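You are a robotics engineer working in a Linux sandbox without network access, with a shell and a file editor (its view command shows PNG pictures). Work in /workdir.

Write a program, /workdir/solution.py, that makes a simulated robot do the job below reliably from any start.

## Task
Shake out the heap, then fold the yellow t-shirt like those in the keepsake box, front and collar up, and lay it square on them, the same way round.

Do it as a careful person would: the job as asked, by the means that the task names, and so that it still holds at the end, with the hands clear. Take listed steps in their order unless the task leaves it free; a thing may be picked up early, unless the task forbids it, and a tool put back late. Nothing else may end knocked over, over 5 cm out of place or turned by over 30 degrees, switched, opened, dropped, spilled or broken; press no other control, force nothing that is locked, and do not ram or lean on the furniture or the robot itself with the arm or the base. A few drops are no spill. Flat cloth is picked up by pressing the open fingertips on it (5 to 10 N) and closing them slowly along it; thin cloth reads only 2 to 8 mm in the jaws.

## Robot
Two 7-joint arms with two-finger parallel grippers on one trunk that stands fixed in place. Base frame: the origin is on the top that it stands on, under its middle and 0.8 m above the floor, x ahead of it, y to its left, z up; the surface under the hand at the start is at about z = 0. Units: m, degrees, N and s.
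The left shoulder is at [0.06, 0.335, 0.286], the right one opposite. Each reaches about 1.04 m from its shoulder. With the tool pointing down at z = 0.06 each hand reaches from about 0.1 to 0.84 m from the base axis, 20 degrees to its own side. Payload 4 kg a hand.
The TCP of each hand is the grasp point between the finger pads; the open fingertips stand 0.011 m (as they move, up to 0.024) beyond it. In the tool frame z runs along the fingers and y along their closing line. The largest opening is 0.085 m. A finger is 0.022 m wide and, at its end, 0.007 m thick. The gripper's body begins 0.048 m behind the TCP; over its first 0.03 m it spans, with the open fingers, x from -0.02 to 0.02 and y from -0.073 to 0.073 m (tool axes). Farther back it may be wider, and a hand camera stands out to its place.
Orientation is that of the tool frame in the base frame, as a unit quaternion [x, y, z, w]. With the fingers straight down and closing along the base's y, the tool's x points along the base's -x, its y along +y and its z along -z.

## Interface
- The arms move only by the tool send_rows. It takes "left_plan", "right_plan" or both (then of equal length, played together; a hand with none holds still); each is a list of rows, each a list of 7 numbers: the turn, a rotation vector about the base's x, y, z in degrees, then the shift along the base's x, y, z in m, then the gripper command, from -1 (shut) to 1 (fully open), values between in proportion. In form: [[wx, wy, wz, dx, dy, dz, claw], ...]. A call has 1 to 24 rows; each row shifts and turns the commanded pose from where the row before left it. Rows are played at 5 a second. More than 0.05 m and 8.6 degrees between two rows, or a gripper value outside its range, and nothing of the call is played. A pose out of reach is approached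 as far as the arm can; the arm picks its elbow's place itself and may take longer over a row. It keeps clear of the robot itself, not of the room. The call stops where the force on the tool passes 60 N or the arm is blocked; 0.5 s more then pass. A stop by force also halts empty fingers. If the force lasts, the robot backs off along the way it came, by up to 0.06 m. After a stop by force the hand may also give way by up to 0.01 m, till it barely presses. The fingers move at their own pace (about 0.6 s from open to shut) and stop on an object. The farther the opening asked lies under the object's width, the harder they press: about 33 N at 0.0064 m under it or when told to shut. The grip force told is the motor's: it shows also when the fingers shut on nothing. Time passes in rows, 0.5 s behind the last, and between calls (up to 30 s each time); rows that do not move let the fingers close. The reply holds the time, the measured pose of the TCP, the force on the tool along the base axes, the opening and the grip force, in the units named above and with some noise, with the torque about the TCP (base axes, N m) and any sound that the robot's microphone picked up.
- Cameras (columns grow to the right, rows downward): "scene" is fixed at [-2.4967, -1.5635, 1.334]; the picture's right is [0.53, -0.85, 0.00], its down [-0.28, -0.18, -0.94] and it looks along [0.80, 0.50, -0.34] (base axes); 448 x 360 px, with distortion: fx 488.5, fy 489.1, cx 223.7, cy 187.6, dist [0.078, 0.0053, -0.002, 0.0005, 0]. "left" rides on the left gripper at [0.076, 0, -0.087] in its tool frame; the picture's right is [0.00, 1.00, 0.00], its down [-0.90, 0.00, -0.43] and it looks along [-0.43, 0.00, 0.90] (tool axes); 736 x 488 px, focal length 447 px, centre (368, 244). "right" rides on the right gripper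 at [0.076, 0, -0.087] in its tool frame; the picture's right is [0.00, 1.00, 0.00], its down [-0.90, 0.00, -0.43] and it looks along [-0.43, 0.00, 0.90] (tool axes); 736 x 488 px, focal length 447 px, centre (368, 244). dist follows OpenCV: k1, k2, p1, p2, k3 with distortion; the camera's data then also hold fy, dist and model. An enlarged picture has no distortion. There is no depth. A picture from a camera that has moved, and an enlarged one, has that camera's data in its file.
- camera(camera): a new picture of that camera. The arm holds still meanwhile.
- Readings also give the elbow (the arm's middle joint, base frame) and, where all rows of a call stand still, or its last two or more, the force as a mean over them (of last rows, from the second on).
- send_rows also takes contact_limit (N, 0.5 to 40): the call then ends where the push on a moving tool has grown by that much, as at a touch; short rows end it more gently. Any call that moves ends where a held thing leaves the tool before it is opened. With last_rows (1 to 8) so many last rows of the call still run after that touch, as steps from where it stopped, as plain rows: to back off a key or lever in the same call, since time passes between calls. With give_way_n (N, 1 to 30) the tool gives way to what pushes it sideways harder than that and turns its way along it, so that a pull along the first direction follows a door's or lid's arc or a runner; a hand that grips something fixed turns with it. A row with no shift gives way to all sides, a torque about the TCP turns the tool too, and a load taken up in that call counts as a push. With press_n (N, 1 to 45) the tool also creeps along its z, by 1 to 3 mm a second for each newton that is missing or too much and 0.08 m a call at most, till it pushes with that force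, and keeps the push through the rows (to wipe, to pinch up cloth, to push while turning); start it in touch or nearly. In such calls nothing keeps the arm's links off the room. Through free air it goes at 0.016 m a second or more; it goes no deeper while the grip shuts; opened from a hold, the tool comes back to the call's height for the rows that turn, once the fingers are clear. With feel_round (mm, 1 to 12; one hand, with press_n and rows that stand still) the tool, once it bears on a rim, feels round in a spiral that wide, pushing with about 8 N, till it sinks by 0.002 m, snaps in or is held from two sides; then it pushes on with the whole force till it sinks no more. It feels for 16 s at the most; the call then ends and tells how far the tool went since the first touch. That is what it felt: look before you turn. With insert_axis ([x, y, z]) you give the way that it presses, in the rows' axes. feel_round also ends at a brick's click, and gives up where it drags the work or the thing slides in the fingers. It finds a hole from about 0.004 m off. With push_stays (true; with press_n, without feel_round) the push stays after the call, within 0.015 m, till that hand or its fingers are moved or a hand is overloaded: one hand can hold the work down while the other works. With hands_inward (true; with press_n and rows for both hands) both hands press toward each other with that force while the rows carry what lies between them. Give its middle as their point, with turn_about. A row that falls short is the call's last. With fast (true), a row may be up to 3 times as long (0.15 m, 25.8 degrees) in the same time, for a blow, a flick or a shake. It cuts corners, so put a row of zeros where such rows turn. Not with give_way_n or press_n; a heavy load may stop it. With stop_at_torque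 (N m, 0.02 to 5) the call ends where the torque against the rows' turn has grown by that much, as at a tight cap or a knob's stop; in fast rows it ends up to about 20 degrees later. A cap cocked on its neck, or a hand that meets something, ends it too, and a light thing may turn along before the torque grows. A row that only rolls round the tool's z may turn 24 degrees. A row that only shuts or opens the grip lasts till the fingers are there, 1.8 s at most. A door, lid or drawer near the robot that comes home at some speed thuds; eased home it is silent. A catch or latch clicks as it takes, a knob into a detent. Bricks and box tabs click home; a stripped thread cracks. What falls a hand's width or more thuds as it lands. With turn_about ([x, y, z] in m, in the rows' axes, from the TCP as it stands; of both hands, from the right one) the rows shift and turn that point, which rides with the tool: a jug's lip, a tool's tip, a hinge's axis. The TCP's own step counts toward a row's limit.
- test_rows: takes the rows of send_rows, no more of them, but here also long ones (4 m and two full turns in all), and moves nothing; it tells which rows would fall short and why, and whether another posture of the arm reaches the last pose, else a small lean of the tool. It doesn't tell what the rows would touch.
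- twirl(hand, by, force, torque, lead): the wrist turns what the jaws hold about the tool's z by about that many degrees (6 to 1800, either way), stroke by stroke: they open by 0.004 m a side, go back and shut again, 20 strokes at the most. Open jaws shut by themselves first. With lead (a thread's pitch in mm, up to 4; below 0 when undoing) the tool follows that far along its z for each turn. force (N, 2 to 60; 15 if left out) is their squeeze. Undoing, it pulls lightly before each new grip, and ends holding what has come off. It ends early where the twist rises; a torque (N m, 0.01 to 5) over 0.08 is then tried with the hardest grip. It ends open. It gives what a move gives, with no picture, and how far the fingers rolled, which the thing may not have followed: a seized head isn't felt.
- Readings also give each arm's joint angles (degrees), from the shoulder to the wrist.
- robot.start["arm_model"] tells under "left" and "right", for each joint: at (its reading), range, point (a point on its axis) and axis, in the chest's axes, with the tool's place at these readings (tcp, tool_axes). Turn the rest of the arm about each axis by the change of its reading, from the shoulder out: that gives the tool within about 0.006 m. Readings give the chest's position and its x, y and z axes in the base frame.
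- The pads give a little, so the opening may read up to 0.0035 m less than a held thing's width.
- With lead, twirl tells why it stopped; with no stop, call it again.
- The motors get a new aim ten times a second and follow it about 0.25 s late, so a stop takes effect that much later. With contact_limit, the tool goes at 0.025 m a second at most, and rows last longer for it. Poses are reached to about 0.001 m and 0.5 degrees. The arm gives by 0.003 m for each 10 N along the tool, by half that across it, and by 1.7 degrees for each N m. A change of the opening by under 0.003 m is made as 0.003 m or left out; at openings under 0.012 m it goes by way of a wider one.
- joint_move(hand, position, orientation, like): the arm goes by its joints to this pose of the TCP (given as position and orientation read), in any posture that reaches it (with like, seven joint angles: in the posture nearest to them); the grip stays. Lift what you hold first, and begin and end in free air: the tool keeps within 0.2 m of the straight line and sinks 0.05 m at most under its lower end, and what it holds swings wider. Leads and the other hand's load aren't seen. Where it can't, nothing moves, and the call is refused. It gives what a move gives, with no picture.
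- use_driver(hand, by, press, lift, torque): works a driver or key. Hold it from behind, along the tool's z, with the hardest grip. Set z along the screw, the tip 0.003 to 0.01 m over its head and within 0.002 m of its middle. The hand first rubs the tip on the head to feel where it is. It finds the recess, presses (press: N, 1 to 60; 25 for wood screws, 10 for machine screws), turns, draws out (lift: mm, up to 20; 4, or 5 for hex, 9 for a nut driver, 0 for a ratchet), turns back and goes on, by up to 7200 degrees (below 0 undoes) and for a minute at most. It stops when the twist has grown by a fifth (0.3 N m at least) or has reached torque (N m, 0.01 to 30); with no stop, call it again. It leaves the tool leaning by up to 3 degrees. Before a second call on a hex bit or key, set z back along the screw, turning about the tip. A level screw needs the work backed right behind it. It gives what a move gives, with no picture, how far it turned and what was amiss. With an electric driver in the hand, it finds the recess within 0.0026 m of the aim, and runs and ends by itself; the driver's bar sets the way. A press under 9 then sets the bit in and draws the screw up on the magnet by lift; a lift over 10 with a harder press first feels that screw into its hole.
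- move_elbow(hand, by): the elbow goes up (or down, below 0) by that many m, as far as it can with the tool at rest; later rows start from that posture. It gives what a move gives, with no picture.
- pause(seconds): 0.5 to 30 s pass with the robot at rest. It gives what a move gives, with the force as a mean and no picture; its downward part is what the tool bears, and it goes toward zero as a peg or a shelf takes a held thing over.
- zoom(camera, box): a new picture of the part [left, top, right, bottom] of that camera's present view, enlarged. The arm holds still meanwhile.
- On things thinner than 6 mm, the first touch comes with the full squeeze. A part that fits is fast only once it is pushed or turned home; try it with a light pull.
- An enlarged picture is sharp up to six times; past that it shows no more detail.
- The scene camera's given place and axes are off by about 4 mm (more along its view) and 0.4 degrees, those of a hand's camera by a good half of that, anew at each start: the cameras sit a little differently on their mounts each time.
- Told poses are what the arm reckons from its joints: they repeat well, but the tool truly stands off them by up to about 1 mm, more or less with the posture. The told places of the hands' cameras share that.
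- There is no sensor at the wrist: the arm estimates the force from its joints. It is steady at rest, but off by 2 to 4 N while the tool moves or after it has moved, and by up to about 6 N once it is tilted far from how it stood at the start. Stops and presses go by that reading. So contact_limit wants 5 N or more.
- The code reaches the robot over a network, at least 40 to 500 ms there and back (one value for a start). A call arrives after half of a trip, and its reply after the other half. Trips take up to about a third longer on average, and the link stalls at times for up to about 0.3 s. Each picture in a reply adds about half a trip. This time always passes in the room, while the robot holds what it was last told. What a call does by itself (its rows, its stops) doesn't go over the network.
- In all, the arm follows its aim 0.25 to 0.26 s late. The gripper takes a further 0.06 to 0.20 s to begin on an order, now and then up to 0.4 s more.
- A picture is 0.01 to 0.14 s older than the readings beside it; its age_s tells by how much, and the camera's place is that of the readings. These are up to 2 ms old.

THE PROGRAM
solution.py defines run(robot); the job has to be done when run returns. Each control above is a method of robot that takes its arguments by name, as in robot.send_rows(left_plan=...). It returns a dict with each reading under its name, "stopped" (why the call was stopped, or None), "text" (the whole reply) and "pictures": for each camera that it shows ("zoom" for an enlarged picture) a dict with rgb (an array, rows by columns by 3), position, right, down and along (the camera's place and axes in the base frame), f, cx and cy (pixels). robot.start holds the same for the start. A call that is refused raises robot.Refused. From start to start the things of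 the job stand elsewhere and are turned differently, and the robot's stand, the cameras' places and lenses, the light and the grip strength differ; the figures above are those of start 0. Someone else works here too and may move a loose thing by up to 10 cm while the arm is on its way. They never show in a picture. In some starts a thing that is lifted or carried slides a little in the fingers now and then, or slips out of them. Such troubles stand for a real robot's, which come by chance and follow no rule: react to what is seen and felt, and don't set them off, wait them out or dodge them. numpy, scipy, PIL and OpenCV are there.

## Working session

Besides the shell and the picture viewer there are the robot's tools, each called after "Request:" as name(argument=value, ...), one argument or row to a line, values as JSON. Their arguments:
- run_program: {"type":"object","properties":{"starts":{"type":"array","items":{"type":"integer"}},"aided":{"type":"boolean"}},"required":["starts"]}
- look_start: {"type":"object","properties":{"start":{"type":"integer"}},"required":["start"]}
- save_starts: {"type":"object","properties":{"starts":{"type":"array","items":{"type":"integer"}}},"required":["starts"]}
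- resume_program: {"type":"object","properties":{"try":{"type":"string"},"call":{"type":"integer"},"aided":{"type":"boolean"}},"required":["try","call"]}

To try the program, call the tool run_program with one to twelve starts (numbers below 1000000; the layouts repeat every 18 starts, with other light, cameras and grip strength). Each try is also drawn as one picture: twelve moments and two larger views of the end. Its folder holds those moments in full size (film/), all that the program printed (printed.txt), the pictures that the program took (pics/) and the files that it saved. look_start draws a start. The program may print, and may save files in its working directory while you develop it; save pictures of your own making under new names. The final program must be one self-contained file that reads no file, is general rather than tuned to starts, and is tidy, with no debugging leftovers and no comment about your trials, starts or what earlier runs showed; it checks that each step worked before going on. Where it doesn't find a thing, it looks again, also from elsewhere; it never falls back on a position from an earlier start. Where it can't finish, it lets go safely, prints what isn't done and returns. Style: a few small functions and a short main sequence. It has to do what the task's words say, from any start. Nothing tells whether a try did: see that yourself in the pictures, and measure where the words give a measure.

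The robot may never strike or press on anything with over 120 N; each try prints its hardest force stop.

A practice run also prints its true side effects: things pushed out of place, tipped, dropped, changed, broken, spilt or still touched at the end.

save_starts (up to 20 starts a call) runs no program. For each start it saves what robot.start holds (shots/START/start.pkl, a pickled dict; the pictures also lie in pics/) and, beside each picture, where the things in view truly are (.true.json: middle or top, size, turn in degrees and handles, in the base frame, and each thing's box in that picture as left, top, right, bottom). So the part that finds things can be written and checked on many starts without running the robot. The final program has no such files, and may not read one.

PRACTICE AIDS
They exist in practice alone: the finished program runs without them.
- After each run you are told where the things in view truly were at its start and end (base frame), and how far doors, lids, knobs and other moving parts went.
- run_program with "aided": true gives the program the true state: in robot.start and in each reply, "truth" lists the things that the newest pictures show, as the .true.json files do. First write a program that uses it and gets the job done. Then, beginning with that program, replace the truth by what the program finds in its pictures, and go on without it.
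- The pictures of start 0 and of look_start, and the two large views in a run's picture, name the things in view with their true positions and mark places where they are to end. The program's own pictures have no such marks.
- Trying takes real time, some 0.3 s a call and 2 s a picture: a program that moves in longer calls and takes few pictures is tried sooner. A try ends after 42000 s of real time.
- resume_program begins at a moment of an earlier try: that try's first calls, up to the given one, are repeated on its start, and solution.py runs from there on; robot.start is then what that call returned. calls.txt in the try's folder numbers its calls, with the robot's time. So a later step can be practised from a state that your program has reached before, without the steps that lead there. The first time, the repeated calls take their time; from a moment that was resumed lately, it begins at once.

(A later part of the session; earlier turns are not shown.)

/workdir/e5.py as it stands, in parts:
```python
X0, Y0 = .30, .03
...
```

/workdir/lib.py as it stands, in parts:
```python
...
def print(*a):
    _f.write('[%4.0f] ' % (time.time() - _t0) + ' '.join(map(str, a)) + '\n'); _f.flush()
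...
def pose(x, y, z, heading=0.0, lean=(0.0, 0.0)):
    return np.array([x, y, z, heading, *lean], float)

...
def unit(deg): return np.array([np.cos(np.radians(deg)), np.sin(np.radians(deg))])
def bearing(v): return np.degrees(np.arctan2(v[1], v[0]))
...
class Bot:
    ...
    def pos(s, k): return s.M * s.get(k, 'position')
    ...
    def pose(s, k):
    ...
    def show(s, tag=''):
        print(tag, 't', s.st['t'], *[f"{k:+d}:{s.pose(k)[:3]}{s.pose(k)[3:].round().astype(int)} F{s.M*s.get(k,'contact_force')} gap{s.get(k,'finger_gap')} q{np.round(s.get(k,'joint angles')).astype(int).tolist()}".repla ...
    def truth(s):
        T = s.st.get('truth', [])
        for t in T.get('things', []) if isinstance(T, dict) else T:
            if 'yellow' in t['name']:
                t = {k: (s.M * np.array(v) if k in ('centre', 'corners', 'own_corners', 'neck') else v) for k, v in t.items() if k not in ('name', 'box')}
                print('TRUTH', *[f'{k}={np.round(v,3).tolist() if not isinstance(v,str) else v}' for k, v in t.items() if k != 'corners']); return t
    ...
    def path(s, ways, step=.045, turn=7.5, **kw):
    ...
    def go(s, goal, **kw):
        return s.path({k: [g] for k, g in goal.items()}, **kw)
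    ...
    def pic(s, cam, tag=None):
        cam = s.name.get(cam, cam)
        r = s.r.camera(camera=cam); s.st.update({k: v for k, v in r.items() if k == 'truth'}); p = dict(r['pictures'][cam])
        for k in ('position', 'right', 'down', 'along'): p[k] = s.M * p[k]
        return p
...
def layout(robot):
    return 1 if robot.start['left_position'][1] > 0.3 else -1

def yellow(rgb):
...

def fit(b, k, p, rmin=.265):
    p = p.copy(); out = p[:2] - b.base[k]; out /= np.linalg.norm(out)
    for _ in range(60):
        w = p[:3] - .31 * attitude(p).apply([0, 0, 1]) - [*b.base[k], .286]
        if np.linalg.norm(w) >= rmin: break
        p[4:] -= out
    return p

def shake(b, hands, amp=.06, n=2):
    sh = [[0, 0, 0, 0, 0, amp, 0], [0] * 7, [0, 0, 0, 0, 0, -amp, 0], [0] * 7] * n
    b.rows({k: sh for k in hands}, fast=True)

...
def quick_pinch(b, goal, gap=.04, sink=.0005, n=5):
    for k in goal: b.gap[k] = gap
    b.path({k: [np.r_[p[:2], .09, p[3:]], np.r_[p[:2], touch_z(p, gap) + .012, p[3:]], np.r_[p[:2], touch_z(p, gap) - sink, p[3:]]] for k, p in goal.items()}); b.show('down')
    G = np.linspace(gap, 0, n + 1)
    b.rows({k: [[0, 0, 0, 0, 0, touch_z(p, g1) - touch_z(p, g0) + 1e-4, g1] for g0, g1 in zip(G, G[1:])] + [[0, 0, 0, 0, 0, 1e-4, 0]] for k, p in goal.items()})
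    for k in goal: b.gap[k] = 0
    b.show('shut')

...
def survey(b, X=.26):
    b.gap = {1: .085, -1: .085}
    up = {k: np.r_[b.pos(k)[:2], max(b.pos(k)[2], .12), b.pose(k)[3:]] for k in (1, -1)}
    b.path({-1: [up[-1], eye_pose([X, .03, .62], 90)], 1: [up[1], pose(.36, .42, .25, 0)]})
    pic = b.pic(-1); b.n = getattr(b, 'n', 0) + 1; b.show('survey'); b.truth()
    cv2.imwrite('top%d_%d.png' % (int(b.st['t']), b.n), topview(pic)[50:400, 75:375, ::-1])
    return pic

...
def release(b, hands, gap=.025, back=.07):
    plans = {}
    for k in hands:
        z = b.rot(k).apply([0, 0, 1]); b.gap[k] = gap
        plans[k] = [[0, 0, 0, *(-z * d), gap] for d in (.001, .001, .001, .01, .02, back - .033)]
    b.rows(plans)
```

```bash
cd /workdir && cat e5.py && cat mk.sh mont.py && ls runs && ls runs/008_start15 runs/008_start15/pics
```

```text
X0, Y0 = .30, .03

def holder(b, k, z): return fit(b, k, pose(X0, Y0, z, -75 * k, unit(-75 * k) * 60))
def watch(b, k, z, dx): return pose(X0 + dx, Y0 + .22 * k, z, -90 * k, (0, -90 * k))

def regrasp(b, k):
    b.gap[k] = .085
    pics = []
    for dx in (.15, .02):
        b.go({k: watch(b, k, .25, dx)}); pics.append(b.pic(k))
    b.truth()
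    tip = lowest_tip(pics, b.pos(-k)); print('tip', tip, 'length', np.linalg.norm(tip - b.pos(-k)))
    hp = b.pose(-k) + [0, 0, .22 - tip[2], 0, 0, 0]
    g = fit(b, k, pose(tip[0], tip[1] + .004 * k, .22 + .008, -90 * k, (0, -90 * k)))
    back = g.copy(); back[:3] -= .12 * attitude(g).apply([0, 0, 1])
    b.path({k: [back, g], -k: [hp, hp]}); b.show('at tip')
    shut(b, [k], 5); b.show('gripped')
    return np.linalg.norm(b.pos(1) - b.pos(-1))

def level(b, L, z=.42, x=X0, lean=50, head=None):
    return {k: fit(b, k, pose(x, Y0 + k * L / 2, z, head[k] if head else -60 * k, unit(-90 * k) * lean)) for k in (1, -1)}

def lay(b, lv, drop, xend, endlean=0):
    way = [(xend - drop + .02, drop + .03, 0), (xend - drop * .55, drop * .6, 0), (xend - .03, .06, endlean), (xend, .035, endlean)]
    b.path({k: [fit(b, k, np.r_[x, p[1], z, p[3], p[4] * 0 - l, p[5]]) for x, z, l in way] for k, p in lv.items()}, step=.035); b.show('laid')
    release(b, [1, -1])

def run(robot):
    b = Bot(robot, layout(robot)); b.ready(); t = b.truth()
    variant = int(round(robot.start['left_position'][2] * 1e4)) % 2
    XE = .385 if b.ahead < 0 else .43
    c = t['centre'][:2] + [.055, 0]
    p = fit(b, 1, pose(*c, .03, bearing(c - b.base[1])))
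    b.go({-1: watch(b, -1, .25, .15), 1: p + [.03, 0, .12, 0, 0, 0]})
    quick_pinch(b, {1: p}, .05, -.006, 3)
    b.path({1: [p + [.04, 0, .15, 0, 0, 0], holder(b, 1, .56)]}); b.show('lifted')
    shake(b, [1], .09)
    L = regrasp(b, -1)
    b.go(level(b, L * .6)); b.gap[1] = .085
    b.path({1: [b.pose(1) + [0, .002, 0, 0, 0, 0], b.pose(1) + [0, .004, 0, 0, 0, 0], b.pose(1) + [0, .006, 0, 0, 0, 0], watch(b, 1, .25, .15)], -1: [b.pose(-1)] * 3 + [holder(b, -1, .64)]}); b.show('swapped')
    L = regrasp(b, 1)
    lv = level(b, L - .012, .36, .26); b.go(lv); b.show('level')
    lay(b, lv, .2, XE - .04)
    P = outline(survey(b)); ctr = P.mean(0)
    D = np.linalg.norm(P[:, None] - P[None], axis=2); i, j = np.unravel_index(D.argmax(), D.shape)
    m = np.argmax(D[i] + D[j]); far, near = (i, j) if D[m, i] > D[m, j] else (j, i)
    pair = sorted([P[m], P[far]], key=lambda q: -q[1]); print('pair', pair, 'variant', variant)
    goal = {}
    for k, q in zip((1, -1), pair):
        loc = P[np.linalg.norm(P - q, axis=1) < .04].mean(0); u = (loc - q) / np.linalg.norm(loc - q)
        at = q + u * .014
        goal[k] = fit(b, k, pose(*at, .03, jaw_heading(b, k, at, [-u[1], u[0]], -70 * k)))
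    b.go({k: g + [0, 0, .12, 0, 0, 0] for k, g in goal.items()})
    quick_pinch(b, goal, .04, .0005, 3)
    L = np.linalg.norm(b.pos(1) - b.pos(-1))
    lv = level(b, L, .42, .28, 35, {1: -90, -1: 90})
    b.path({k: [goal[k] + [0, 0, .1, 0, 0, 0], lv[k]] for k in lv}); shake(b, lv, .08); b.show('sleeves'); b.pic(1); b.pic(-1); b.truth()
    lay(b, lv, .25, XE - .04, 20)
    survey(b); t = b.truth()
    h = sorted(t['own_corners'][:2, :2], key=lambda q: -q[1]); along = t['neck'][:2] - np.mean(h, 0); along /= np.linalg.norm(along)
    across = (h[0] - h[1]) / np.linalg.norm(h[0] - h[1])
    goal = {}
    for k, q in zip((1, -1), h):
        at = q + along * (.006 if variant else .014) - across * k * .012
        goal[k] = fit(b, k, pose(*at, .03, jaw_heading(b, k, at, along, -90 * k), (0, -15 * k)))
    b.go({k: g + [0.02, 0, .12, 0, 0, 0] for k, g in goal.items()})
    quick_pinch(b, goal, .04, .0005, 3); b.pic(1)
    L = np.linalg.norm(b.pos(1) - b.pos(-1))
    lv = level(b, L + .005, .42, .27, 25, {1: -90, -1: 90})
    b.path({k: [goal[k] + [0.03, 0, .1, 0, 0, 0], lv[k]] for k in lv}); shake(b, lv, .08); b.show('hem'); b.pic(1); b.pic(-1); b.truth()
    lay(b, lv, .27, XE, 20)
    survey(b)
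#!/bin/bash
cat lib.py "$1" > solution.py
import sys,cv2,numpy as np,glob
# usage: mont.py out cols width files...
out,cols,w=sys.argv[1],int(sys.argv[2]),int(sys.argv[3])
fs=[f for a in sys.argv[4:] for f in sorted(glob.glob(a))]
ims=[]
for f in fs:
    i=cv2.imread(f); h=int(w*488/736) if any(cv2.imread(g).shape[1]==736 for g in fs[:8]) else int(w*i.shape[0]/i.shape[1])
    k=min(w/i.shape[1],h/i.shape[0]); j=cv2.resize(i,None,fx=k,fy=k,interpolation=cv2.INTER_AREA if k<1 else cv2.INTER_CUBIC)
    c=np.zeros((h,w,3),np.uint8); c[:j.shape[0],:j.shape[1]]=j[:h,:w]
    cv2.putText(c,f.split('/')[-1][:-4],(3,14),0,0.45,(0,0,255),1); ims.append(c)
H=max(i.shape[0] for i in ims); ims=[np.pad(i,((0,H-i.shape[0]),(0,0),(0,0))) for i in ims]
while len(ims)%cols: ims.append(ims[0]*0)
cv2.imwrite(out,np.vstack([np.hstack(ims[r:r+cols]) for r in range(0,len(ims),cols)]))
002_start1
003_start8
004_start8
005_start13
005_start14
005_start15
006_start13
006_start8
006_start9
007_start1
007_start15
007_start3
007_start5
007_start8
007_start9
008_start15
008_start2
008_start8
008_start9
runs/008_start15:
calls.txt
film
film.png
log.txt
pics
printed.txt
solution.py
top131_2.png
top161_3.png
top96_1.png

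runs/008_start15/pics:
000_left.json
000_left.png
000_right.json
000_right.png
000_scene.json
000_scene.png
023_left.json
023_left.png
026_left.json
026_left.png
034_right.json
034_right.png
036_right.json
036_right.png
046_left.json
046_left.png
054_right.json
054_right.png
055_left.json
055_left.png
060_left.json
060_left.png
066_right.json
066_right.png
069_right.json
069_right.png
070_left.json
070_left.png
075_left.json
075_left.png
```

View /workdir/runs/008_start15/film.png

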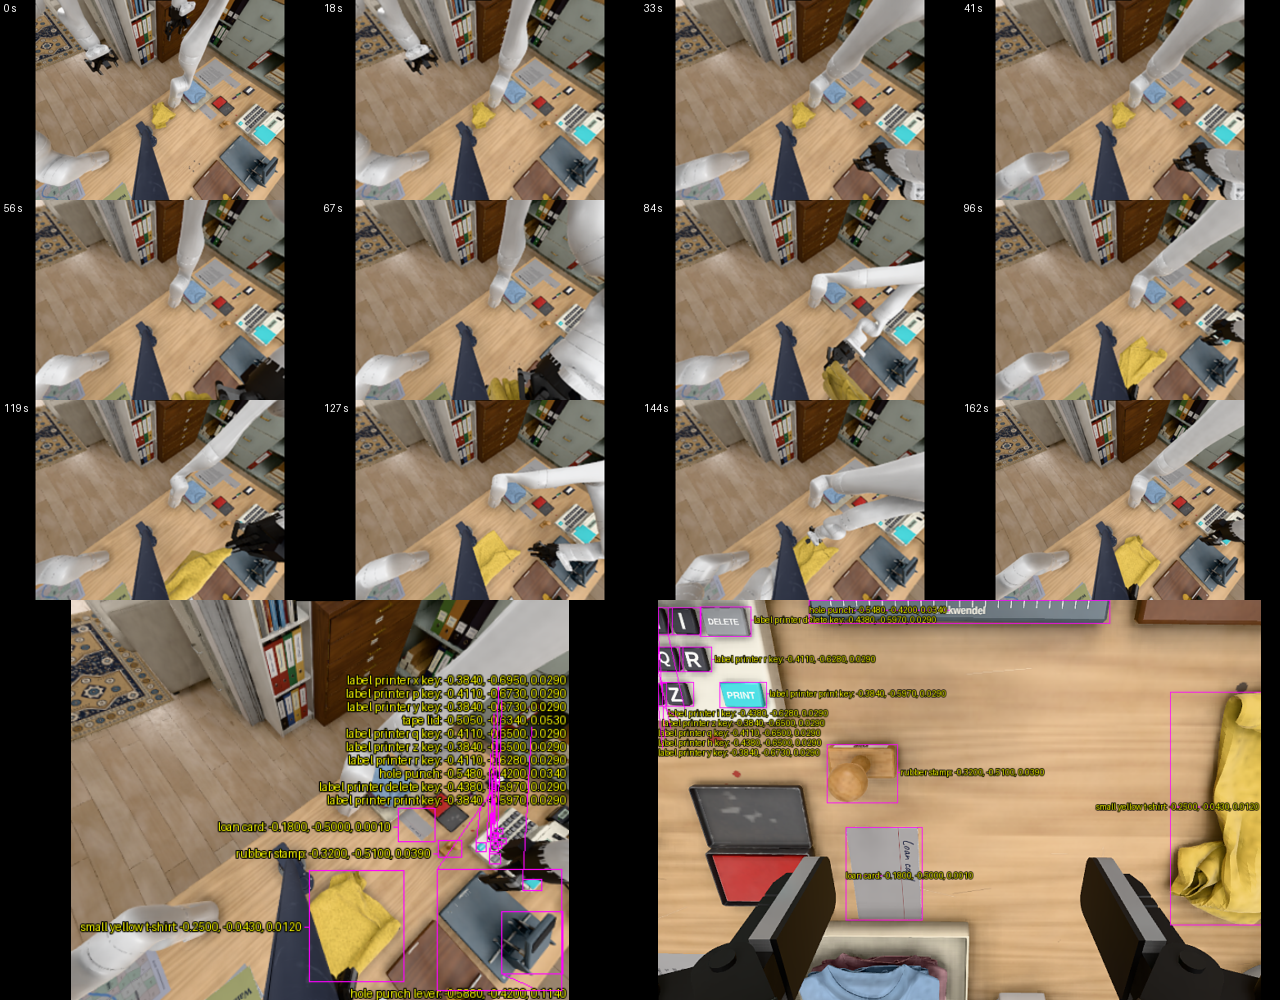

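```bash
cd /workdir && cat runs/008_start15/calls.txt | cut -c1-150 && cut -c1-330 runs/008_start15/log.txt | tail -32 && python3 mont.py my/a.png 4 400 'runs/008_start15/top96*' 'runs/008_start15/top1*' 'runs/008_start2/top*' 'runs/008_start9/top*' 'runs/008_start8/top*'
```

```text
1 8.1 s joint_move
2 12.3 s joint_move
3 17.6 s joint_move
4 20.6 s joint_move
5 28.0 s joint_move
6 33.2 s joint_move
7 38.0 s joint_move
8 41.0 s joint_move
9 41.8 s send_rows
10 46.8 s send_rows
11 49.3 s send_rows
12 51.6 s send_rows
13 55.7 s send_rows
14 58.4 s send_rows
15 59.2 s send_rows
16 59.4 s camera
17 61.4 s send_rows
18 61.5 s camera
19 64.0 s send_rows
20 67.2 s send_rows
21 69.8 s send_rows
22 73.0 s send_rows
23 73.9 s send_rows
24 74.0 s camera
25 75.4 s send_rows
26 75.5 s camera
27 77.3 s send_rows
28 83.7 s send_rows
29 86.5 s send_rows
30 89.9 s send_rows
31 92.5 s send_rows
32 96.3 s send_rows
33 96.5 s camera
34 99.5 s send_rows
35 101.2 s send_rows
36 112.3 s send_rows
37 116.1 s send_rows
38 118.5 s send_rows
39 118.7 s camera
40 118.9 s camera
41 124.3 s send_rows
42 126.9 s send_rows
43 131.3 s send_rows
44 131.4 s camera
45 135.9 s send_rows
46 137.6 s send_rows
47 144.5 s send_rows
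48 144.6 s camera
49 147.4 s send_rows
50 149.9 s send_rows
51 150.0 s camera
52 150.2 s camera
53 154.5 s send_rows
54 157.5 s send_rows
55 161.8 s send_rows
56 161.9 s camera
[ 178] lifted t 55.7 +1:[0.301 0.03 0.558][-74 16 -58] F[-0.6 -1.5 1. ] gap0.008 q[16, 3, -153, 91, 58, 68, -75] -1:[ 0.45 -0.191 0.25 ][90 1 90] F[ 1.8 -1.4 -1.4] gap0.0853 q[50, -80, -109, 86, 23, 59, -111]
[ 257] TRUTH centre=[0.313, -0.007, 0.464] top_z=0.584 own_corners=[[0.328, 0.054, 0.425], [0.31, -0.036, 0.398], [0.301, -0.067, 0.3], [0.374, 0.036, 0.416]] lies_open=0.14 neck=[0.323, 0.002, 0.38]
[ 257] lows [-0.039 -0.039]
[ 257] tip [ 0.288 -0.061  0.304] length 0.26998408653839046
[ 292] at tip t 64.0 +1:[0.301 0.031 0.474][-74 16 -58] F[-0.3 -2.4 2.3] gap0.008 q[24, 1, -144, 105, 64, 59, -89] -1:[ 0.288 -0.065 0.229][90 0 90] F[ 1.6 -1.1 -2.9] gap0.0853 q[51, -87, -102, 123, 27, 22, -124]
[ 343] gripped t 67.2 +1:[0.301 0.031 0.474][-74 16 -58] F[-0.2 -2.3 2.2] gap0.008 q[24, 1, -144, 105, 64, 59, -89] -1:[ 0.288 -0.065 0.229][90 0 90] F[ 1.7 -1.1 -3. ] gap0.0036 q[51, -87, -102, 123, 27, 22, -124]
[ 413] swapped t 73.0 +1:[0.45 0.249 0.25 ][-90  0 -90] F[-1.5 -2.8 2.8] gap0.0853 q[42, -66, -142, 81, 50, 82, -130] -1:[0.3 0.03 0.64][75 16 58] F[ 0.9 0.5 -2.5] gap0.0036 q[44, -6, -103, 71, 36, 64, -48]
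[ 431] TRUTH centre=[0.32, 0.057, 0.432] top_z=0.661 own_corners=[[0.269, 0.07, 0.227], [0.256, 0.079, 0.376], [0.3, 0.027, 0.631], [0.326, 0.009, 0.246]] lies_open=0.12 neck=[0.26, 0.067, 0.47]
[ 431] lows [-0.098 -0.1  ]
[ 431] tip [0.289 0.073 0.249] length 0.39374267046605155
[ 444] at tip t 77.3 +1:[0.289 0.076 0.228][-90  0 -90] F[-1.6 -2.6 1.8] gap0.0853 q[40, -65, -131, 123, 70, 50, -164] -1:[0.301 0.029 0.611][75 16 58] F[ 1.4 -1. -1.6] gap0.0036 q[48, -4, -104, 78, 42, 62, -55]
[ 500] gripped t 83.7 +1:[0.289 0.077 0.229][-90  0 -90] F[-2. -2.6 2. ] gap0.0027 q[40, -64, -131, 123, 70, 50, -164] -1:[0.301 0.029 0.611][75 16 58] F[ 1.6 -0.8 -1.8] gap0.0036 q[48, -4, -104, 78, 42, 62, -55]
[ 532] level t 86.5 +1:[0.26 0.217 0.36 ][-60  0 -50] F[ 0.5 -1.1 0.4] gap0.0027 q[49, -11, -143, 108, 43, 80, -86] -1:[ 0.26 -0.156 0.36 ][60 0 50] F[-0.5 -2.1 -2.4] gap0.0036 q[61, -13, -116, 110, 42, 68, -76]
[ 585] laid t 89.9 +1:[0.345 0.216 0.033][-60  0 -50] F[ 0.2 -1.3 2.6] gap0.0027 q[32, -57, -152, 110, 43, 39, -112] -1:[ 0.345 -0.157 0.035][60 0 50] F[ 0.5 -1.1 -1.3] gap0.0036 q[33, -60, -140, 112, 34, 27, -100]
[ 610] survey t 96.3 +1:[0.361 0.421 0.251][0 0 0] F[-1.1 -0.5 0.7] gap0.0853 q[32, -22, -148, 92, -12, 69, 3] -1:[ 0.26 -0.001 0.509][90 0 25] F[-1. -0.4 -0.2] gap0.0853 q[0, -14, -130, 62, 6, 89, -41]
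[ 610] TRUTH centre=[0.302, 0.052, 0.008] top_z=0.044 own_corners=[[0.33, 0.245, 0.005], [0.188, 0.073, 0.018], [0.349, -0.182, 0.002], [0.209, 0.184, 0.001]] lies_open=0.54 neck=[0.21, -0.045, 0.002]
[ 610] pair [array([0.18 , 0.203]), array([ 0.336, -0.188])] variant 1
[ 618] down t 101.2 +1:[0.191 0.193 0.023][-46  0  0] F[-0.3 0.6 7.6] gap0.0408 q[-16, -34, -156, 136, -49, 17, 37] -1:[ 0.341 -0.175 0.022][67 0 0] F[-1.1 -1.  2.8] gap0.0396 q[-7, -43, -154, 109, -32, 35, -13]
[ 718] shut t 112.3 +1:[0.19 0.193 0.025][-46  0  0] F[-1. -0.2 5.1] gap0.0044 q[-15, -34, -155, 136, -48, 19, 36] -1:[ 0.341 -0.174 0.024][67 0 0] F[-0.6 -0.3 -0.9] gap0.0044 q[-6, -43, -153, 109, -32, 36, -14]
[ 776] sleeves t 118.5 +1:[0.281 0.228 0.419][-90  0 -35] F[-0.5 -0.6 1.8] gap0.0044 q[70, -37, -73, 90, -7, 80, -55] -1:[ 0.28 -0.169 0.42 ][90 0 35] F[ 1. -0.4 -1. ] gap0.0044 q[51, -8, -120, 91, 28, 81, -85]
[ 780] TRUTH centre=[0.281, 0.027, 0.317] top_z=0.434 own_corners=[[0.27, 0.169, 0.14], [0.291, -0.116, 0.165], [0.281, -0.162, 0.4], [0.28, 0.204, 0.412]] lies_open=0.19 neck=[0.243, 0.014, 0.315]
[ 831] laid t 124.3 +1:[0.345 0.229 0.035][-90 -20 -35] F[-0.5 -1.7 2.6] gap0.004 q[40, -73, -114, 92, -28, 63, -66] -1:[ 0.345 -0.168 0.035][ 90 -20 35] F[-0.5 -0.7 -0.6] gap0.0044 q[19, -58, -147, 94, 11, 52, -93]
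[ 849] survey t 131.3 +1:[0.36 0.42 0.249][0 0 0] F[-0.6 -0.2 -0.1] gap0.0853 q[40, -24, -135, 93, -18, 70, 8] -1:[ 0.261 -0.002 0.508][90 0 25] F[ 1.6 0.3 -0.8] gap0.0853 q[-4, -13, -136, 63, 8, 89, -43]
[ 849] TRUTH centre=[0.255, 0.027, 0.01] top_z=0.038 own_corners=[[0.135, 0.156, 0.001], [0.123, -0.109, 0.002], [0.338, -0.185, 0.003], [0.332, 0.209, 0.017]] lies_open=0.6 neck=[0.235, 0.016, 0.013]
[ 849] TRUTH centre=[0.255, 0.027, 0.01] top_z=0.038 own_corners=[[0.135, 0.156, 0.001], [0.123, -0.109, 0.002], [0.338, -0.185, 0.003], [0.332, 0.209, 0.017]] lies_open=0.6 neck=[0.235, 0.016, 0.013]
[ 857] down t 137.6 +1:[0.141 0.143 0.027][-94 -5 -11] F[ 0.5 -0.2 10.1] gap0.0404 q[-9, -36, -145, 140, -54, 10, -3] -1:[ 0.13 -0.098 0.026][86 -2 12] F[ 0.3 -0.7 8. ] gap0.0404 q[-32, -33, -162, 140, -14, 0, -25]
[ 944] shut t 144.5 +1:[0.139 0.143 0.028][-94 -5 -10] F[-2.1 0.1 14.6] gap0.006 q[-8, -36, -143, 140, -53, 12, -3] -1:[ 0.13 -0.097 0.027][86 -2 12] F[ 1.5 -1.  5.6] gap0.004 q[-31, -33, -161, 140, -14, 1, -25]
[1000] hem t 149.9 +1:[0.27 0.153 0.418][-90  0 -25] F[-1.  0.2 0.4] gap0.0048 q[56, -25, -80, 87, -6, 80, -49] -1:[ 0.269 -0.095 0.418][90 0 25] F[ 1.4 0.5 -0.7] gap0.004 q[19, -7, -134, 86, 17, 78, -64]
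[1004] TRUTH centre=[0.276, 0.044, 0.246] top_z=0.417 own_corners=[[0.271, 0.157, 0.387], [0.262, -0.109, 0.39], [0.276, -0.113, 0.107], [0.306, 0.173, 0.154]] lies_open=0.14 neck=[0.243, 0.066, 0.072]
[1048] laid t 154.5 +1:[0.386 0.152 0.035][-90 -20 -25] F[-1.9 -0.3 3.7] gap0.0048 q[21, -68, -122, 83, -24, 63, -59] -1:[ 0.385 -0.092 0.034][ 90 -20 25] F[-0.5 -2.1 0.7] gap0.004 q[3, -58, -149, 82, 4, 56, -76]
[1071] survey t 161.8 +1:[0.359 0.419 0.249][0 0 0] F[-0.3 -0.7 -0.3] gap0.0853 q[34, -23, -144, 93, -14, 69, 5] -1:[ 0.26 -0.   0.509][90 0 25] F[-0.3 -1.6 -0.2] gap0.0853 q[-6, -13, -139, 62, 9, 90, -44]
[1071] TRUTH centre=[0.25, 0.043, 0.012] top_z=0.047 own_corners=[[0.374, 0.157, 0.007], [0.369, -0.11, 0.008], [0.151, -0.106, 0.001], [0.183, 0.173, 0.014]] lies_open=0.56 neck=[0.169, 0.072, 0.002]
```

View /workdir/my/a.png

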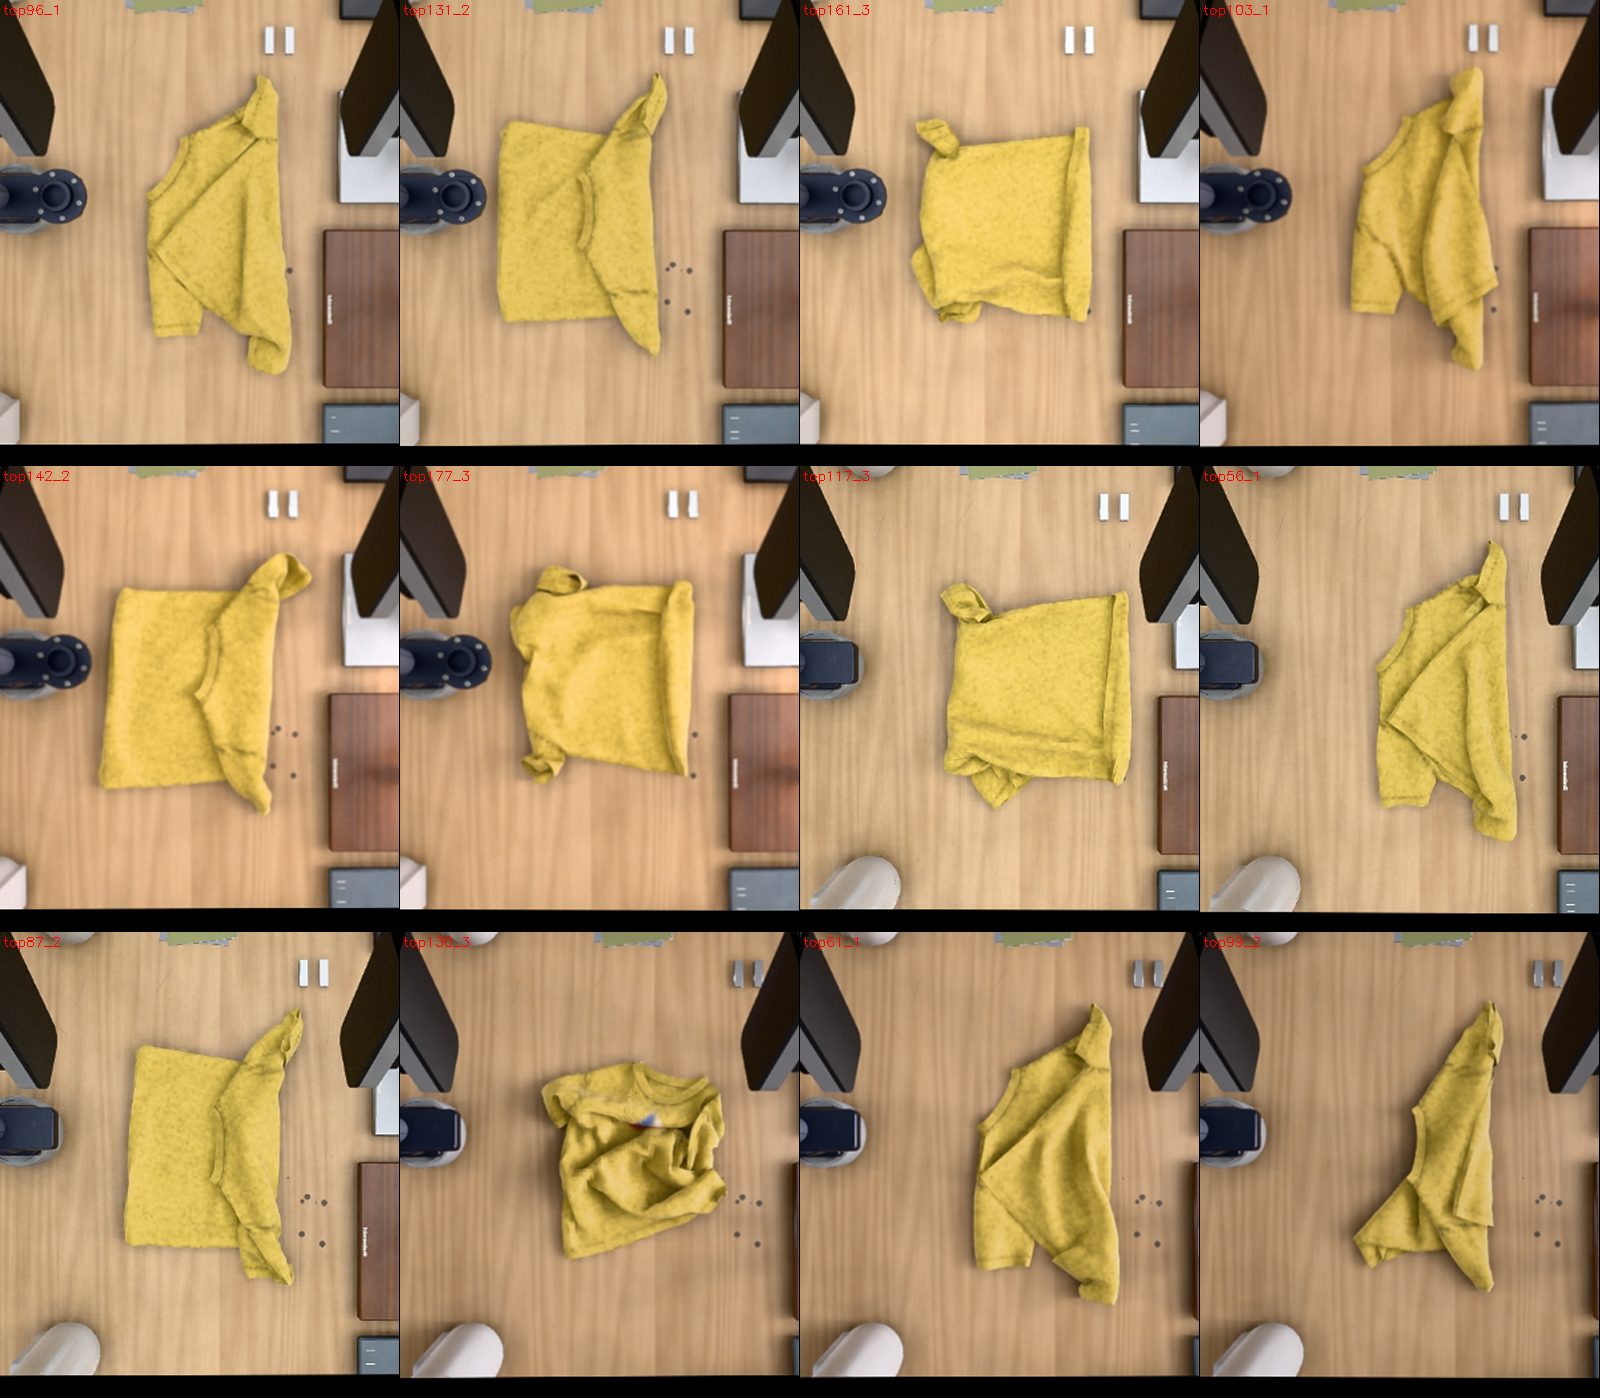

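```bash
cd /workdir && for s in 9 2; do echo == $s; grep -n camera runs/008_start$s/calls.txt | tr '\n' ';'; echo; grep TRUTH runs/008_start$s/log.txt | sed -n 6p; done; cat runs/008_start15/pics/066_right.json | head -c 600; python3 - <<'E'
import json,glob
for s in (15,9):
    f=sorted(glob.glob(f'/workdir/shots/{s}/pics/*scene*.true.json')+glob.glob(f'/workdir/shots/{s}/*scene*.true.json'))[0]
    d=json.load(open(f)); T=d['things'] if isinstance(d,dict) else d
    for t in T:
        if 'key' not in t['name'] or 'keep' in t['name']: print(s,{k:v for k,v in t.items() if k!='box'})
E
```

```text
== 9
9:9 23.6 s camera;11:11 25.0 s camera;17:17 37.7 s camera;19:19 39.2 s camera;26:26 56.1 s camera;32:32 75.7 s camera;33:33 75.8 s camera;37:37 87.3 s camera;41:41 100.0 s camera;44:44 105.3 s camera;45:45 105.5 s camera;49:49 117.8 s camera;
[ 740] TRUTH centre=[0.294, 0.024, 0.011] top_z=0.041 own_corners=[[0.168, 0.157, 0.002], [0.167, -0.124, 0.002], [0.39, -0.183, 0.001], [0.37, 0.217, 0.012]] lies_open=0.59 neck=[0.279, 0.02, 0.01]
== 2
16:16 66.0 s camera;18:18 68.6 s camera;24:24 82.2 s camera;26:26 84.7 s camera;33:33 104.5 s camera;39:39 129.5 s camera;40:40 130.3 s camera;44:44 143.2 s camera;48:48 157.9 s camera;51:51 164.6 s camera;52:52 165.3 s camera;56:56 177.9 s camera;
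[ 958] TRUTH centre=[0.269, 0.026, 0.009] top_z=0.037 own_corners=[[0.102, 0.181, 0.002], [0.147, -0.093, 0.002], [0.409, -0.133, 0.023], [0.335, 0.2, 0.012]] lies_open=0.63 neck=[0.262, -0.003, 0.007]
{"position": [-0.141, -0.0853, 0.128], "right": [0.9939, -0.0806, 0.0752], "down": [-0.0971, -0.9626, 0.2528], "along": [0.052, -0.2587, -0.9646], "f": 446.7, "cx": 368.0, "cy": 244.0, "age_s": 0.046}15 {'name': 'small yellow t-shirt', 'centre': [0.042, -0.176, 0.023], 'corners': [[0.119, -0.26, 0.024], [0.146, -0.159, 0.003], [-0.024, -0.074, 0.005], [-0.036, -0.272, 0.014]], 'top_z': 0.06, 'own_corners': [[-0.04, -0.215, 0.002], [0.041, -0.256, 0.015], [0.116, -0.249, 0.011], [-0.016, -0.085, 0.001]], 'lies_open': 0.24, 'neck': [0.154, -0.184, 0.015]}
15 {'name': 'folded blue t-shirt', 'centre': [0.021, -0.526, 0.034], 'size': [0.18, 0.199, 0.02], 'yaw': 91.0, 'tilt': 0, 'foot_top_z': [0.024, 0.045]}
15 {'name': 'folded pink t-shirt', 'centre': [0.025, -0.519, 0.014], 'size': [0.18, 0.199, 0.02], 'yaw': 89.0, 'tilt': 0, 'foot_top_z': [0.002, 0.026]}
9 {'name': 'small yellow t-shirt', 'centre': [0.079, 0.144, 0.023], 'corners': [[0.003, 0.228, 0.023], [-0.025, 0.128, 0.003], [0.144, 0.042, 0.005], [0.158, 0.24, 0.014]], 'top_z': 0.06, 'own_corners': [[0.162, 0.183, 0.002], [0.08, 0.224, 0.015], [0.006, 0.217, 0.011], [0.136, 0.052, 0.001]], 'lies_open': 0.24, 'neck': [-0.033, 0.153, 0.015]}
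9 {'name': 'tape lid', 'centre': [0.555, 0.634, 0.053], 'handles': [[0.508, 0.635, 0.053]], 'moves': 'turns', 'axis': [0.0, 1.0, 0.0], 'pivot': [0.6, 0.7, 0.052], 'now': -0.0, 'shut_open': [0.0, 105.0]}
```

```bash
cd /workdir && python3 - <<'E'
s=open('lib.py').read()
s=s.replace("""    return 1 if robot.start['left_position'][1] > 0.3 else -1
""","""    if robot.start['t'] > 1: return 1 if robot.start['left_position'][0] + robot.start['right_position'][0] > 0 else -1
    return 1 if robot.start['left_position'][1] > 0.3 else -1
""")
s=s.replace("""def fit(b, k, p, rmin=.265):
    p = p.copy(); out = p[:2] - b.base[k]; out /= np.linalg.norm(out)
""","""def fit(b, k, p, rmin=.265, pitch=False):
    p = p.copy(); out = p[:2] - b.base[k]; out /= np.linalg.norm(out)
    if pitch: out = unit(p[3]) * np.sign(unit(p[3]) @ out)
""")
open('lib.py','w').write(s)
E
cat > e6.py <<'E'
def run(robot):
    b = Bot(robot, layout(robot)); b.show('resume'); t = b.truth()
    if t is None: b.pic(-1); t = b.truth()
    mode = 'keep' if b.ahead > 0 else ('swing' if b.st['t'] < 135 else 'plain')
    h = sorted(t['own_corners'][:2, :2], key=lambda q: -q[1])
    across = (h[0] - h[1]) / np.linalg.norm(h[0] - h[1]); along = np.array([across[1], -across[0]])
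    goal = {}
    for k, q in zip((1, -1), h):
        at = q + along * .004 - across * k * .022
        goal[k] = fit(b, k, pose(*at, .03, bearing(along), -along * 10), pitch=True)
    b.go({k: g + [0.03, 0, .12, 0, 0, 0] for k, g in goal.items()})
    quick_pinch(b, goal, .03, 0, 3); b.pic(1)
    L = np.linalg.norm(b.pos(1) - b.pos(-1)) + .012; Y0 = .04
    def both(x, z, lean): return {k: fit(b, k, pose(x, Y0 + k * L / 2, z, 0, (lean, 0)), pitch=True) for k in (1, -1)}
    def way(pts, **kw): b.path({k: [both(*p)[k] for p in pts] for k in (1, -1)}, **kw)
    way([(.22, .15, -10), (.30, .40, -10)]); shake(b, [1, -1], .05); b.show('hem'); b.pic(1); b.truth()
    if mode == 'keep':
        way([(.47, .38, 0)]); way([(.44, .34, 0), (.30, .22, 0), (.16, .07, -10), (.13, .028, -15)], step=.03)
    elif mode == 'swing':
        way([(.30, .39, -20)])
        way([(.22, .39, -20), (.13, .38, -20), (.16, .34, -20), (.22, .27, -25), (.28, .2, -30), (.34, .13, -35), (.385, .06, -45), (.40, .03, -55)], step=.14, turn=24, fast=True)
    else:
        way([(.13, .38, -20)]); way([(.16, .34, -20), (.28, .22, -30), (.385, .07, -55), (.405, .03, -60)], step=.03)
    b.show('laid'); b.pic(1)
    release(b, [1, -1], .03)
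    survey(b)
E
./mk.sh e6.py
```

```text
(no output)
```

Request:
resume_program(
  try="008_start9",
  call=36,
  aided=true,
)

```text
start 9: the program ran to its end; ended at 113 s after 13 calls; force stops 0; side effects: none; picture: runs/009_start9/film.png
truly, at the start (base frame, m): small yellow t-shirt middle [0.079, 0.144, 0.023], its own corners (two of the hem, then the upper outer ends) [[0.162, 0.183, 0.002], [0.08, 0.224, 0.015], [0.006, 0.217, 0.011], [0.136, 0.052, 0.001]], the middle of its top edge [-0.033, 0.153, 0.015], 24% lying open; label printer print key middle [0.434, 0.597, 0.029], slid to -0.0 (shut 0.0, open 0.003); label printer z key middle [0.434, 0.651, 0.029], slid to -0.0 (shut 0.0, open 0.003); label printer r key middle [0.461, 0.628, 0.029], slid to -0.0 (shut 0.0, open 0.003); label printer q key middle [0.461, 0.651, 0.029], slid to -0.0 (shut 0.0, open 0.003); label printer y key middle [0.434, 0.673, 0.029], slid to -0.0 (shut 0.0, open 0.003); label printer p key middle [0.461, 0.673, 0.029], slid to -0.0 (shut 0.0, open 0.003); label printer i key middle [0.488, 0.628, 0.029], slid to -0.0 (shut 0.0, open 0.003); label printer delete key middle [0.488, 0.597, 0.029], slid to -0.0 (shut 0.0, open 0.003); label printer h key middle [0.488, 0.651, 0.029], slid to -0.0 (shut 0.0, open 0.003); label printer x key middle [0.434, 0.696, 0.029], slid to -0.0 (shut 0.0, open 0.003); label printer g key middle [0.488, 0.673, 0.029], slid to -0.0 (shut 0.0, open 0.003); label printer o key middle [0.461, 0.696, 0.029], slid to -0.0 (shut 0.0, open 0.003); tape lid middle [0.555, 0.634, 0.053], turned to -0.0 degrees (shut 0.0, open 105.0); label printer w key middle [0.434, 0.718, 0.029], slid to -0.0 (shut 0.0, open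 0.003); label printer f key middle [0.488, 0.696, 0.029], slid to -0.0 (shut 0.0, open 0.003)
truly, at the end (base frame, m): small yellow t-shirt middle [0.28, 0.062, 0.005], its own corners (two of the hem, then the upper outer ends) [[0.114, 0.17, 0.001], [0.119, -0.081, 0.002], [0.366, -0.114, 0.001], [0.334, 0.201, 0.001]], the middle of its top edge [0.456, 0.077, 0.002], 87% lying open; rubber stamp middle [0.37, 0.51, 0.039], turned 90.0 degrees; label printer print key middle [0.434, 0.597, 0.029], slid to -0.0 (shut 0.0, open 0.003); loan card middle [0.23, 0.5, 0.001], turned -180.0 degrees; hole punch lever middle [0.638, 0.42, 0.114], turned to -0.0 degrees (shut 0.0, open 48.0); label printer delete key middle [0.488, 0.597, 0.029], slid to -0.0 (shut 0.0, open 0.003); hole punch middle [0.597, 0.42, 0.034], turned -90.0 degrees; ink pad middle [0.27, 0.63, 0.008], turned -90.0 degrees; tape lid middle [0.555, 0.634, 0.053], turned to -0.0 degrees (shut 0.0, open 105.0); embossing press lever middle [0.626, 0.16, 0.118], turned to -0.0 degrees (shut 0.0, open 48.0); label printer middle [0.507, 0.733, 0.025], turned -90.0 degrees; folded blue t-shirt middle [0.029, 0.526, 0.034], turned -89.0 degrees; folded pink t-shirt middle [0.024, 0.519, 0.014], turned -91.0 degrees; keepsake box middle [0.028, 0.52, 0.012], turned -90.0 degrees; embossing press middle [0.597, 0.16, 0.036], turned -90.0 degrees
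truly, parts that move: label printer print key slides from 0 (shut) to 3 (open) mm: -0 at the start, -0 to -0 on the way, -0 at the end; label printer z key slides from 0 (shut) to 3 (open) mm: -0 at the start, -0 to -0 on the way, -0 at the end; label printer r key slides from 0 (shut) to 3 (open) mm: -0 at the start, -0 to -0 on the way, -0 at the end; label printer q key slides from 0 (shut) to 3 (open) mm: -0 at the start, -0 to -0 on the way, -0 at the end; label printer y key slides from 0 (shut) to 3 (open) mm: -0 at the start, -0 to -0 on the way, -0 at the end; label printer p key slides from 0 (shut) to 3 (open) mm: -0 at the start, -0 to -0 on the way, -0 at the end; label printer i key slides from 0 (shut) to 3 (open) mm: -0 at the start, -0 to -0 on the way, -0 at the end; label printer delete key slides from 0 (shut) to 3 (open) mm: -0 at the start, -0 to -0 on the way, -0 at the end
```

Request:
resume_program(
  try="008_start15",
  call=43,
  aided=true,
)

```text
start 15: the program ran to its end; ended at 160 s after 13 calls; force stops 0; side effects: embosser was pushed out of place; embosser lever is still touched; stapler lever is still touched; picture: runs/010_start15/film.png
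truly, at the start (base frame, m): small yellow t-shirt middle [0.042, -0.176, 0.023], its own corners (two of the hem, then the upper outer ends) [[-0.04, -0.215, 0.002], [0.041, -0.256, 0.015], [0.116, -0.249, 0.011], [-0.016, -0.085, 0.001]], the middle of its top edge [0.154, -0.184, 0.015], 24% lying open; folded blue t-shirt middle [0.021, -0.526, 0.034], turned 91.0 degrees; folded pink t-shirt middle [0.025, -0.519, 0.014], turned 89.0 degrees
truly, at the end (base frame, m): small yellow t-shirt middle [-0.287, -0.047, 0.006], its own corners (two of the hem, then the upper outer ends) [[-0.349, -0.159, 0.007], [-0.37, 0.087, 0.013], [-0.191, 0.155, 0.008], [-0.25, -0.215, 0.008]], the middle of its top edge [-0.115, -0.055, 0.002], 71% lying open; booklet stapler middle [-0.571, 0.077, 0.042], turned 89.0 degrees; staple strip middle [-0.39, 0.24, 0.003], turned -90.0 degrees; staple strip middle [-0.36, 0.24, 0.003], turned -90.0 degrees; embossing press middle [-0.611, -0.165, 0.038], turned 87.0 degrees; hole punch middle [-0.548, -0.42, 0.034], turned 90.0 degrees; hole punch lever middle [-0.588, -0.42, 0.114], turned to -0.0 degrees (shut 0.0, open 48.0); rubber stamp middle [-0.32, -0.51, 0.039], turned -90.0 degrees; booklet middle [-0.2, 0.36, 0.003], turned 83.0 degrees; booklet middle [-0.2, 0.36, 0.001], turned 94.0 degrees; loan card middle [-0.18, -0.5, 0.001], turned 0.0 degrees; label printer delete key middle [-0.438, -0.597, 0.029], slid to -0.0 (shut 0.0, open 0.003); label printer print key middle [-0.384, -0.597, 0.029], slid to -0.0 (shut 0.0, open 0.003)
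truly, parts that move: embossing press lever turns from 0 (shut) to 48 (open) degrees: -0 at the start, -0 to -0 on the way, -0 at the end; hole punch lever turns from 0 (shut) to 48 (open) degrees: -0 at the start, -0 to -0 on the way, -0 at the end; label printer delete key slides from 0 (shut) to 3 (open) mm: -0 at the start, -0 to -0 on the way, -0 at the end; label printer print key slides from 0 (shut) to 3 (open) mm: -0 at the start, -0 to -0 on the way, -0 at the end; tape lid turns from 0 (shut) to 105 (open) degrees: -0 at the start, -0 to -0 on the way, -0 at the end; label printer i key slides from 0 (shut) to 3 (open) mm: -0 at the start, -0 to -0 on the way, -0 at the end; label printer r key slides from 0 (shut) to 3 (open) mm: -0 at the start, -0 to -0 on the way, -0 at the end; label printer z key slides from 0 (shut) to 3 (open) mm: -0 at the start, -0 to -0 on the way, -0 at the end
```

```bash
cd /workdir; ls -lt --time-style=full-iso runs | head -4
```

```text
total 84
drwxr-xr-x 4 agent agent 4096 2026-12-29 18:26:08.190724484 +0000 010_start15
drwxr-xr-x 4 agent agent 4096 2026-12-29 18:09:38.090724484 +0000 009_start9
drwxr-xr-x 4 agent agent 4096 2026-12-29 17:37:08.422724484 +0000 008_start2
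```

```bash
cd /workdir; cut -c1-260 runs/009_start9/log.txt; echo; cut -c1-260 runs/010_start15/log.txt; ls runs/009_start9/pics runs/010_start15/pics | grep png | tr '\n' ' '; python3 mont.py my/a.png 4 480 'runs/009_start9/top*' 'runs/010_start15/top*' 'runs/010_start15/film/*' | head
```

```text
[ 608] resume t 87.2 +1:[0.36 0.42 0.25][0 0 0] F[ 0.8 1.7 -0.6] gap0.0851 q[36, 6, 58, 114, -6, 63, 25] -1:[ 0.261 -0.   0.508][90 0 25] F[0.8 0.4 2.2] gap0.0851 q[-47, -11, -71, 77, -34, 95, 59]
[ 608] TRUTH centre=[0.294, 0.024, 0.011] top_z=0.041 own_corners=[[0.168, 0.157, 0.002], [0.167, -0.124, 0.002], [0.39, -0.183, 0.001], [0.37, 0.217, 0.012]] lies_open=0.59 neck=[0.279, 0.02, 0.01]
[ 615] down t 92.8 +1:[0.172 0.135 0.028][ 0 -12  0] F[ 0.2 -1.1 10. ] gap0.0305 q[59, 32, 15, 141, -48, 23, 2] -1:[ 0.171 -0.101 0.027][ 0 -10  0] F[-0.7 -0.2 11. ] gap0.0305 q[-82, -56, -106, 136, -70, 65, 26]
[ 642] shut t 95.4 +1:[0.173 0.134 0.028][ 0 -12 -1] F[0.6 0.2 7. ] gap0.0036 q[58, 32, 15, 141, -48, 23, 3] -1:[ 0.172 -0.1  0.029][ 0 -10  0] F[-0.3 1.  8.3] gap0.0045 q[-82, -56, -106, 136, -70, 65, 26]
[ 688] hem t 100.4 +1:[0.299 0.163 0.398][ 0 -10  0] F[ 0.4 -1.4 0.9] gap0.0031 q[64, 3, 36, 88, -6, 99, -28] -1:[ 0.299 -0.083 0.398][ 0 -10  0] F[0.1 3.2 0.5] gap0.0045 q[-90, -25, -97, 79, -26, 107, -11]
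[ 690] TRUTH centre=[0.318, 0.058, 0.235] top_z=0.385 own_corners=[[0.273, 0.164, 0.341], [0.29, -0.085, 0.368], [0.3, -0.108, 0.103], [0.284, 0.201, 0.145]] lies_open=0.2 neck=[0.313, 0.076, 0.063]
[ 755] laid t 106.5 +1:[0.13 0.163 0.03 ][ 0 -26  0] F[ 1.1 -1.9 0.6] gap0.0031 q[53, 38, 18, 142, -49, 35, 13] -1:[ 0.131 -0.084 0.031][ -1 -15  0] F[1. 3.4 1.6] gap0.0039 q[-84, -47, -121, 135, -65, 56, 14]
[ 781] survey t 113.2 +1:[0.361 0.42 0.249][0 0 0] F[-0.1 1.7 0.8] gap0.0851 q[30, 6, 51, 114, -5, 63, 23] -1:[ 0.261 -0.002 0.508][90 0 25] F[-0.6 0.  2.4] gap0.0851 q[-37, 16, -106, 76, 6, 85, 24]
[ 781] TRUTH centre=[0.28, 0.062, 0.005] top_z=0.036 own_corners=[[0.114, 0.17, 0.001], [0.119, -0.081, 0.002], [0.366, -0.114, 0.001], [0.334, 0.201, 0.001]] lies_open=0.87 neck=[0.456, 0.077, 0.002]

[ 728] resume t 131.3 +1:[0.36 0.42 0.249][0 0 0] F[-0.6 -0.2 -0.1] gap0.0853 q[40, -24, -135, 93, -18, 70, 8] -1:[ 0.261 -0.002 0.508][90 0 25] F[ 1.6 0.3 -0.8] gap0.0853 q[-4, -13, -136, 63, 8, 89, -43]
[ 728] TRUTH centre=[0.255, 0.027, 0.01] top_z=0.038 own_corners=[[0.135, 0.156, 0.001], [0.123, -0.109, 0.002], [0.338, -0.185, 0.003], [0.332, 0.209, 0.017]] lies_open=0.6 neck=[0.235, 0.016, 0.013]
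[ 736] down t 137.5 +1:[0.138 0.134 0.028][ -3 -10  1] F[-0.4 0.3 11.8] gap0.0304 q[-16, -39, -143, 129, -32, 30, 75] -1:[ 0.128 -0.087 0.027][ -3 -10  0] F[-1. -0.9 11.1] gap0.0304 q[-32, -37, -157, 126, -13, 26, 66]
[ 816] shut t 144.3 +1:[0.138 0.133 0.028][ -3 -10  1] F[ 0.3 -0.7 7.6] gap0.004 q[-16, -39, -143, 129, -32, 30, 74] -1:[ 0.128 -0.086 0.028][ -3 -10  1] F[-0.6 0.5 7.2] gap0.004 q[-32, -36, -157, 126, -13, 26, 66]
[ 866] hem t 149.4 +1:[0.3  0.154 0.397][ 0 -10  0] F[-0. -5.7 0.6] gap0.004 q[5, -24, -128, 67, -12, 104, 43] -1:[ 0.299 -0.075 0.397][ 0 -10  0] F[-3.  4.2 1.1] gap0.004 q[-14, -28, -142, 59, -9, 106, 48]
[ 868] TRUTH centre=[0.319, 0.053, 0.231] top_z=0.386 own_corners=[[0.289, 0.158, 0.347], [0.293, -0.088, 0.361], [0.31, -0.107, 0.1], [0.317, 0.203, 0.14]] lies_open=0.21 neck=[0.302, 0.061, 0.057]
[ 915] STOPPED stopped in row 8 (right hand): the arm was blocked (hand on something outside); the commanded pose is now the measured one
[ 915] laid t 154.4 +1:[0.409 0.153 0.078][ 1 -39 -1] F[-6.3 -3.6 -0.5] gap0.004 q[-8, -71, -150, 42, -11, 106, 29] -1:[ 0.406 -0.07  0.086][ 0 -35  0] F[-3.3 0.6 5.2] gap0.0036 q[-16, -72, -148, 37, -11, 106, 35]
[ 939] survey t 159.5 +1:[0.427 0.157 0.104][ 1 -43  0] F[ -4.3 -0.2 -11.4] gap0.0853 q[-15, -76, -175, 25, 9, 120, 21] -1:[ 0.42 -0.074 0.119][ 0 -38  0] F[-4.5 -1.4 -4.5] gap0.0853 q[-21, -74, -171, 22, 9, 118, 28]
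[ 939] TRUTH centre=[0.287, 0.047, 0.006] top_z=0.033 own_corners=[[0.349, 0.159, 0.007], [0.37, -0.087, 0.013], [0.191, -0.155, 0.008], [0.25, 0.215, 0.008]] lies_open=0.71 neck=[0.115, 0.055, 0.002]
056_left.png 060_left.png 064_left.png 068_right.png 066_right.png 069_right.png 073_right.png 076_left.png 
```

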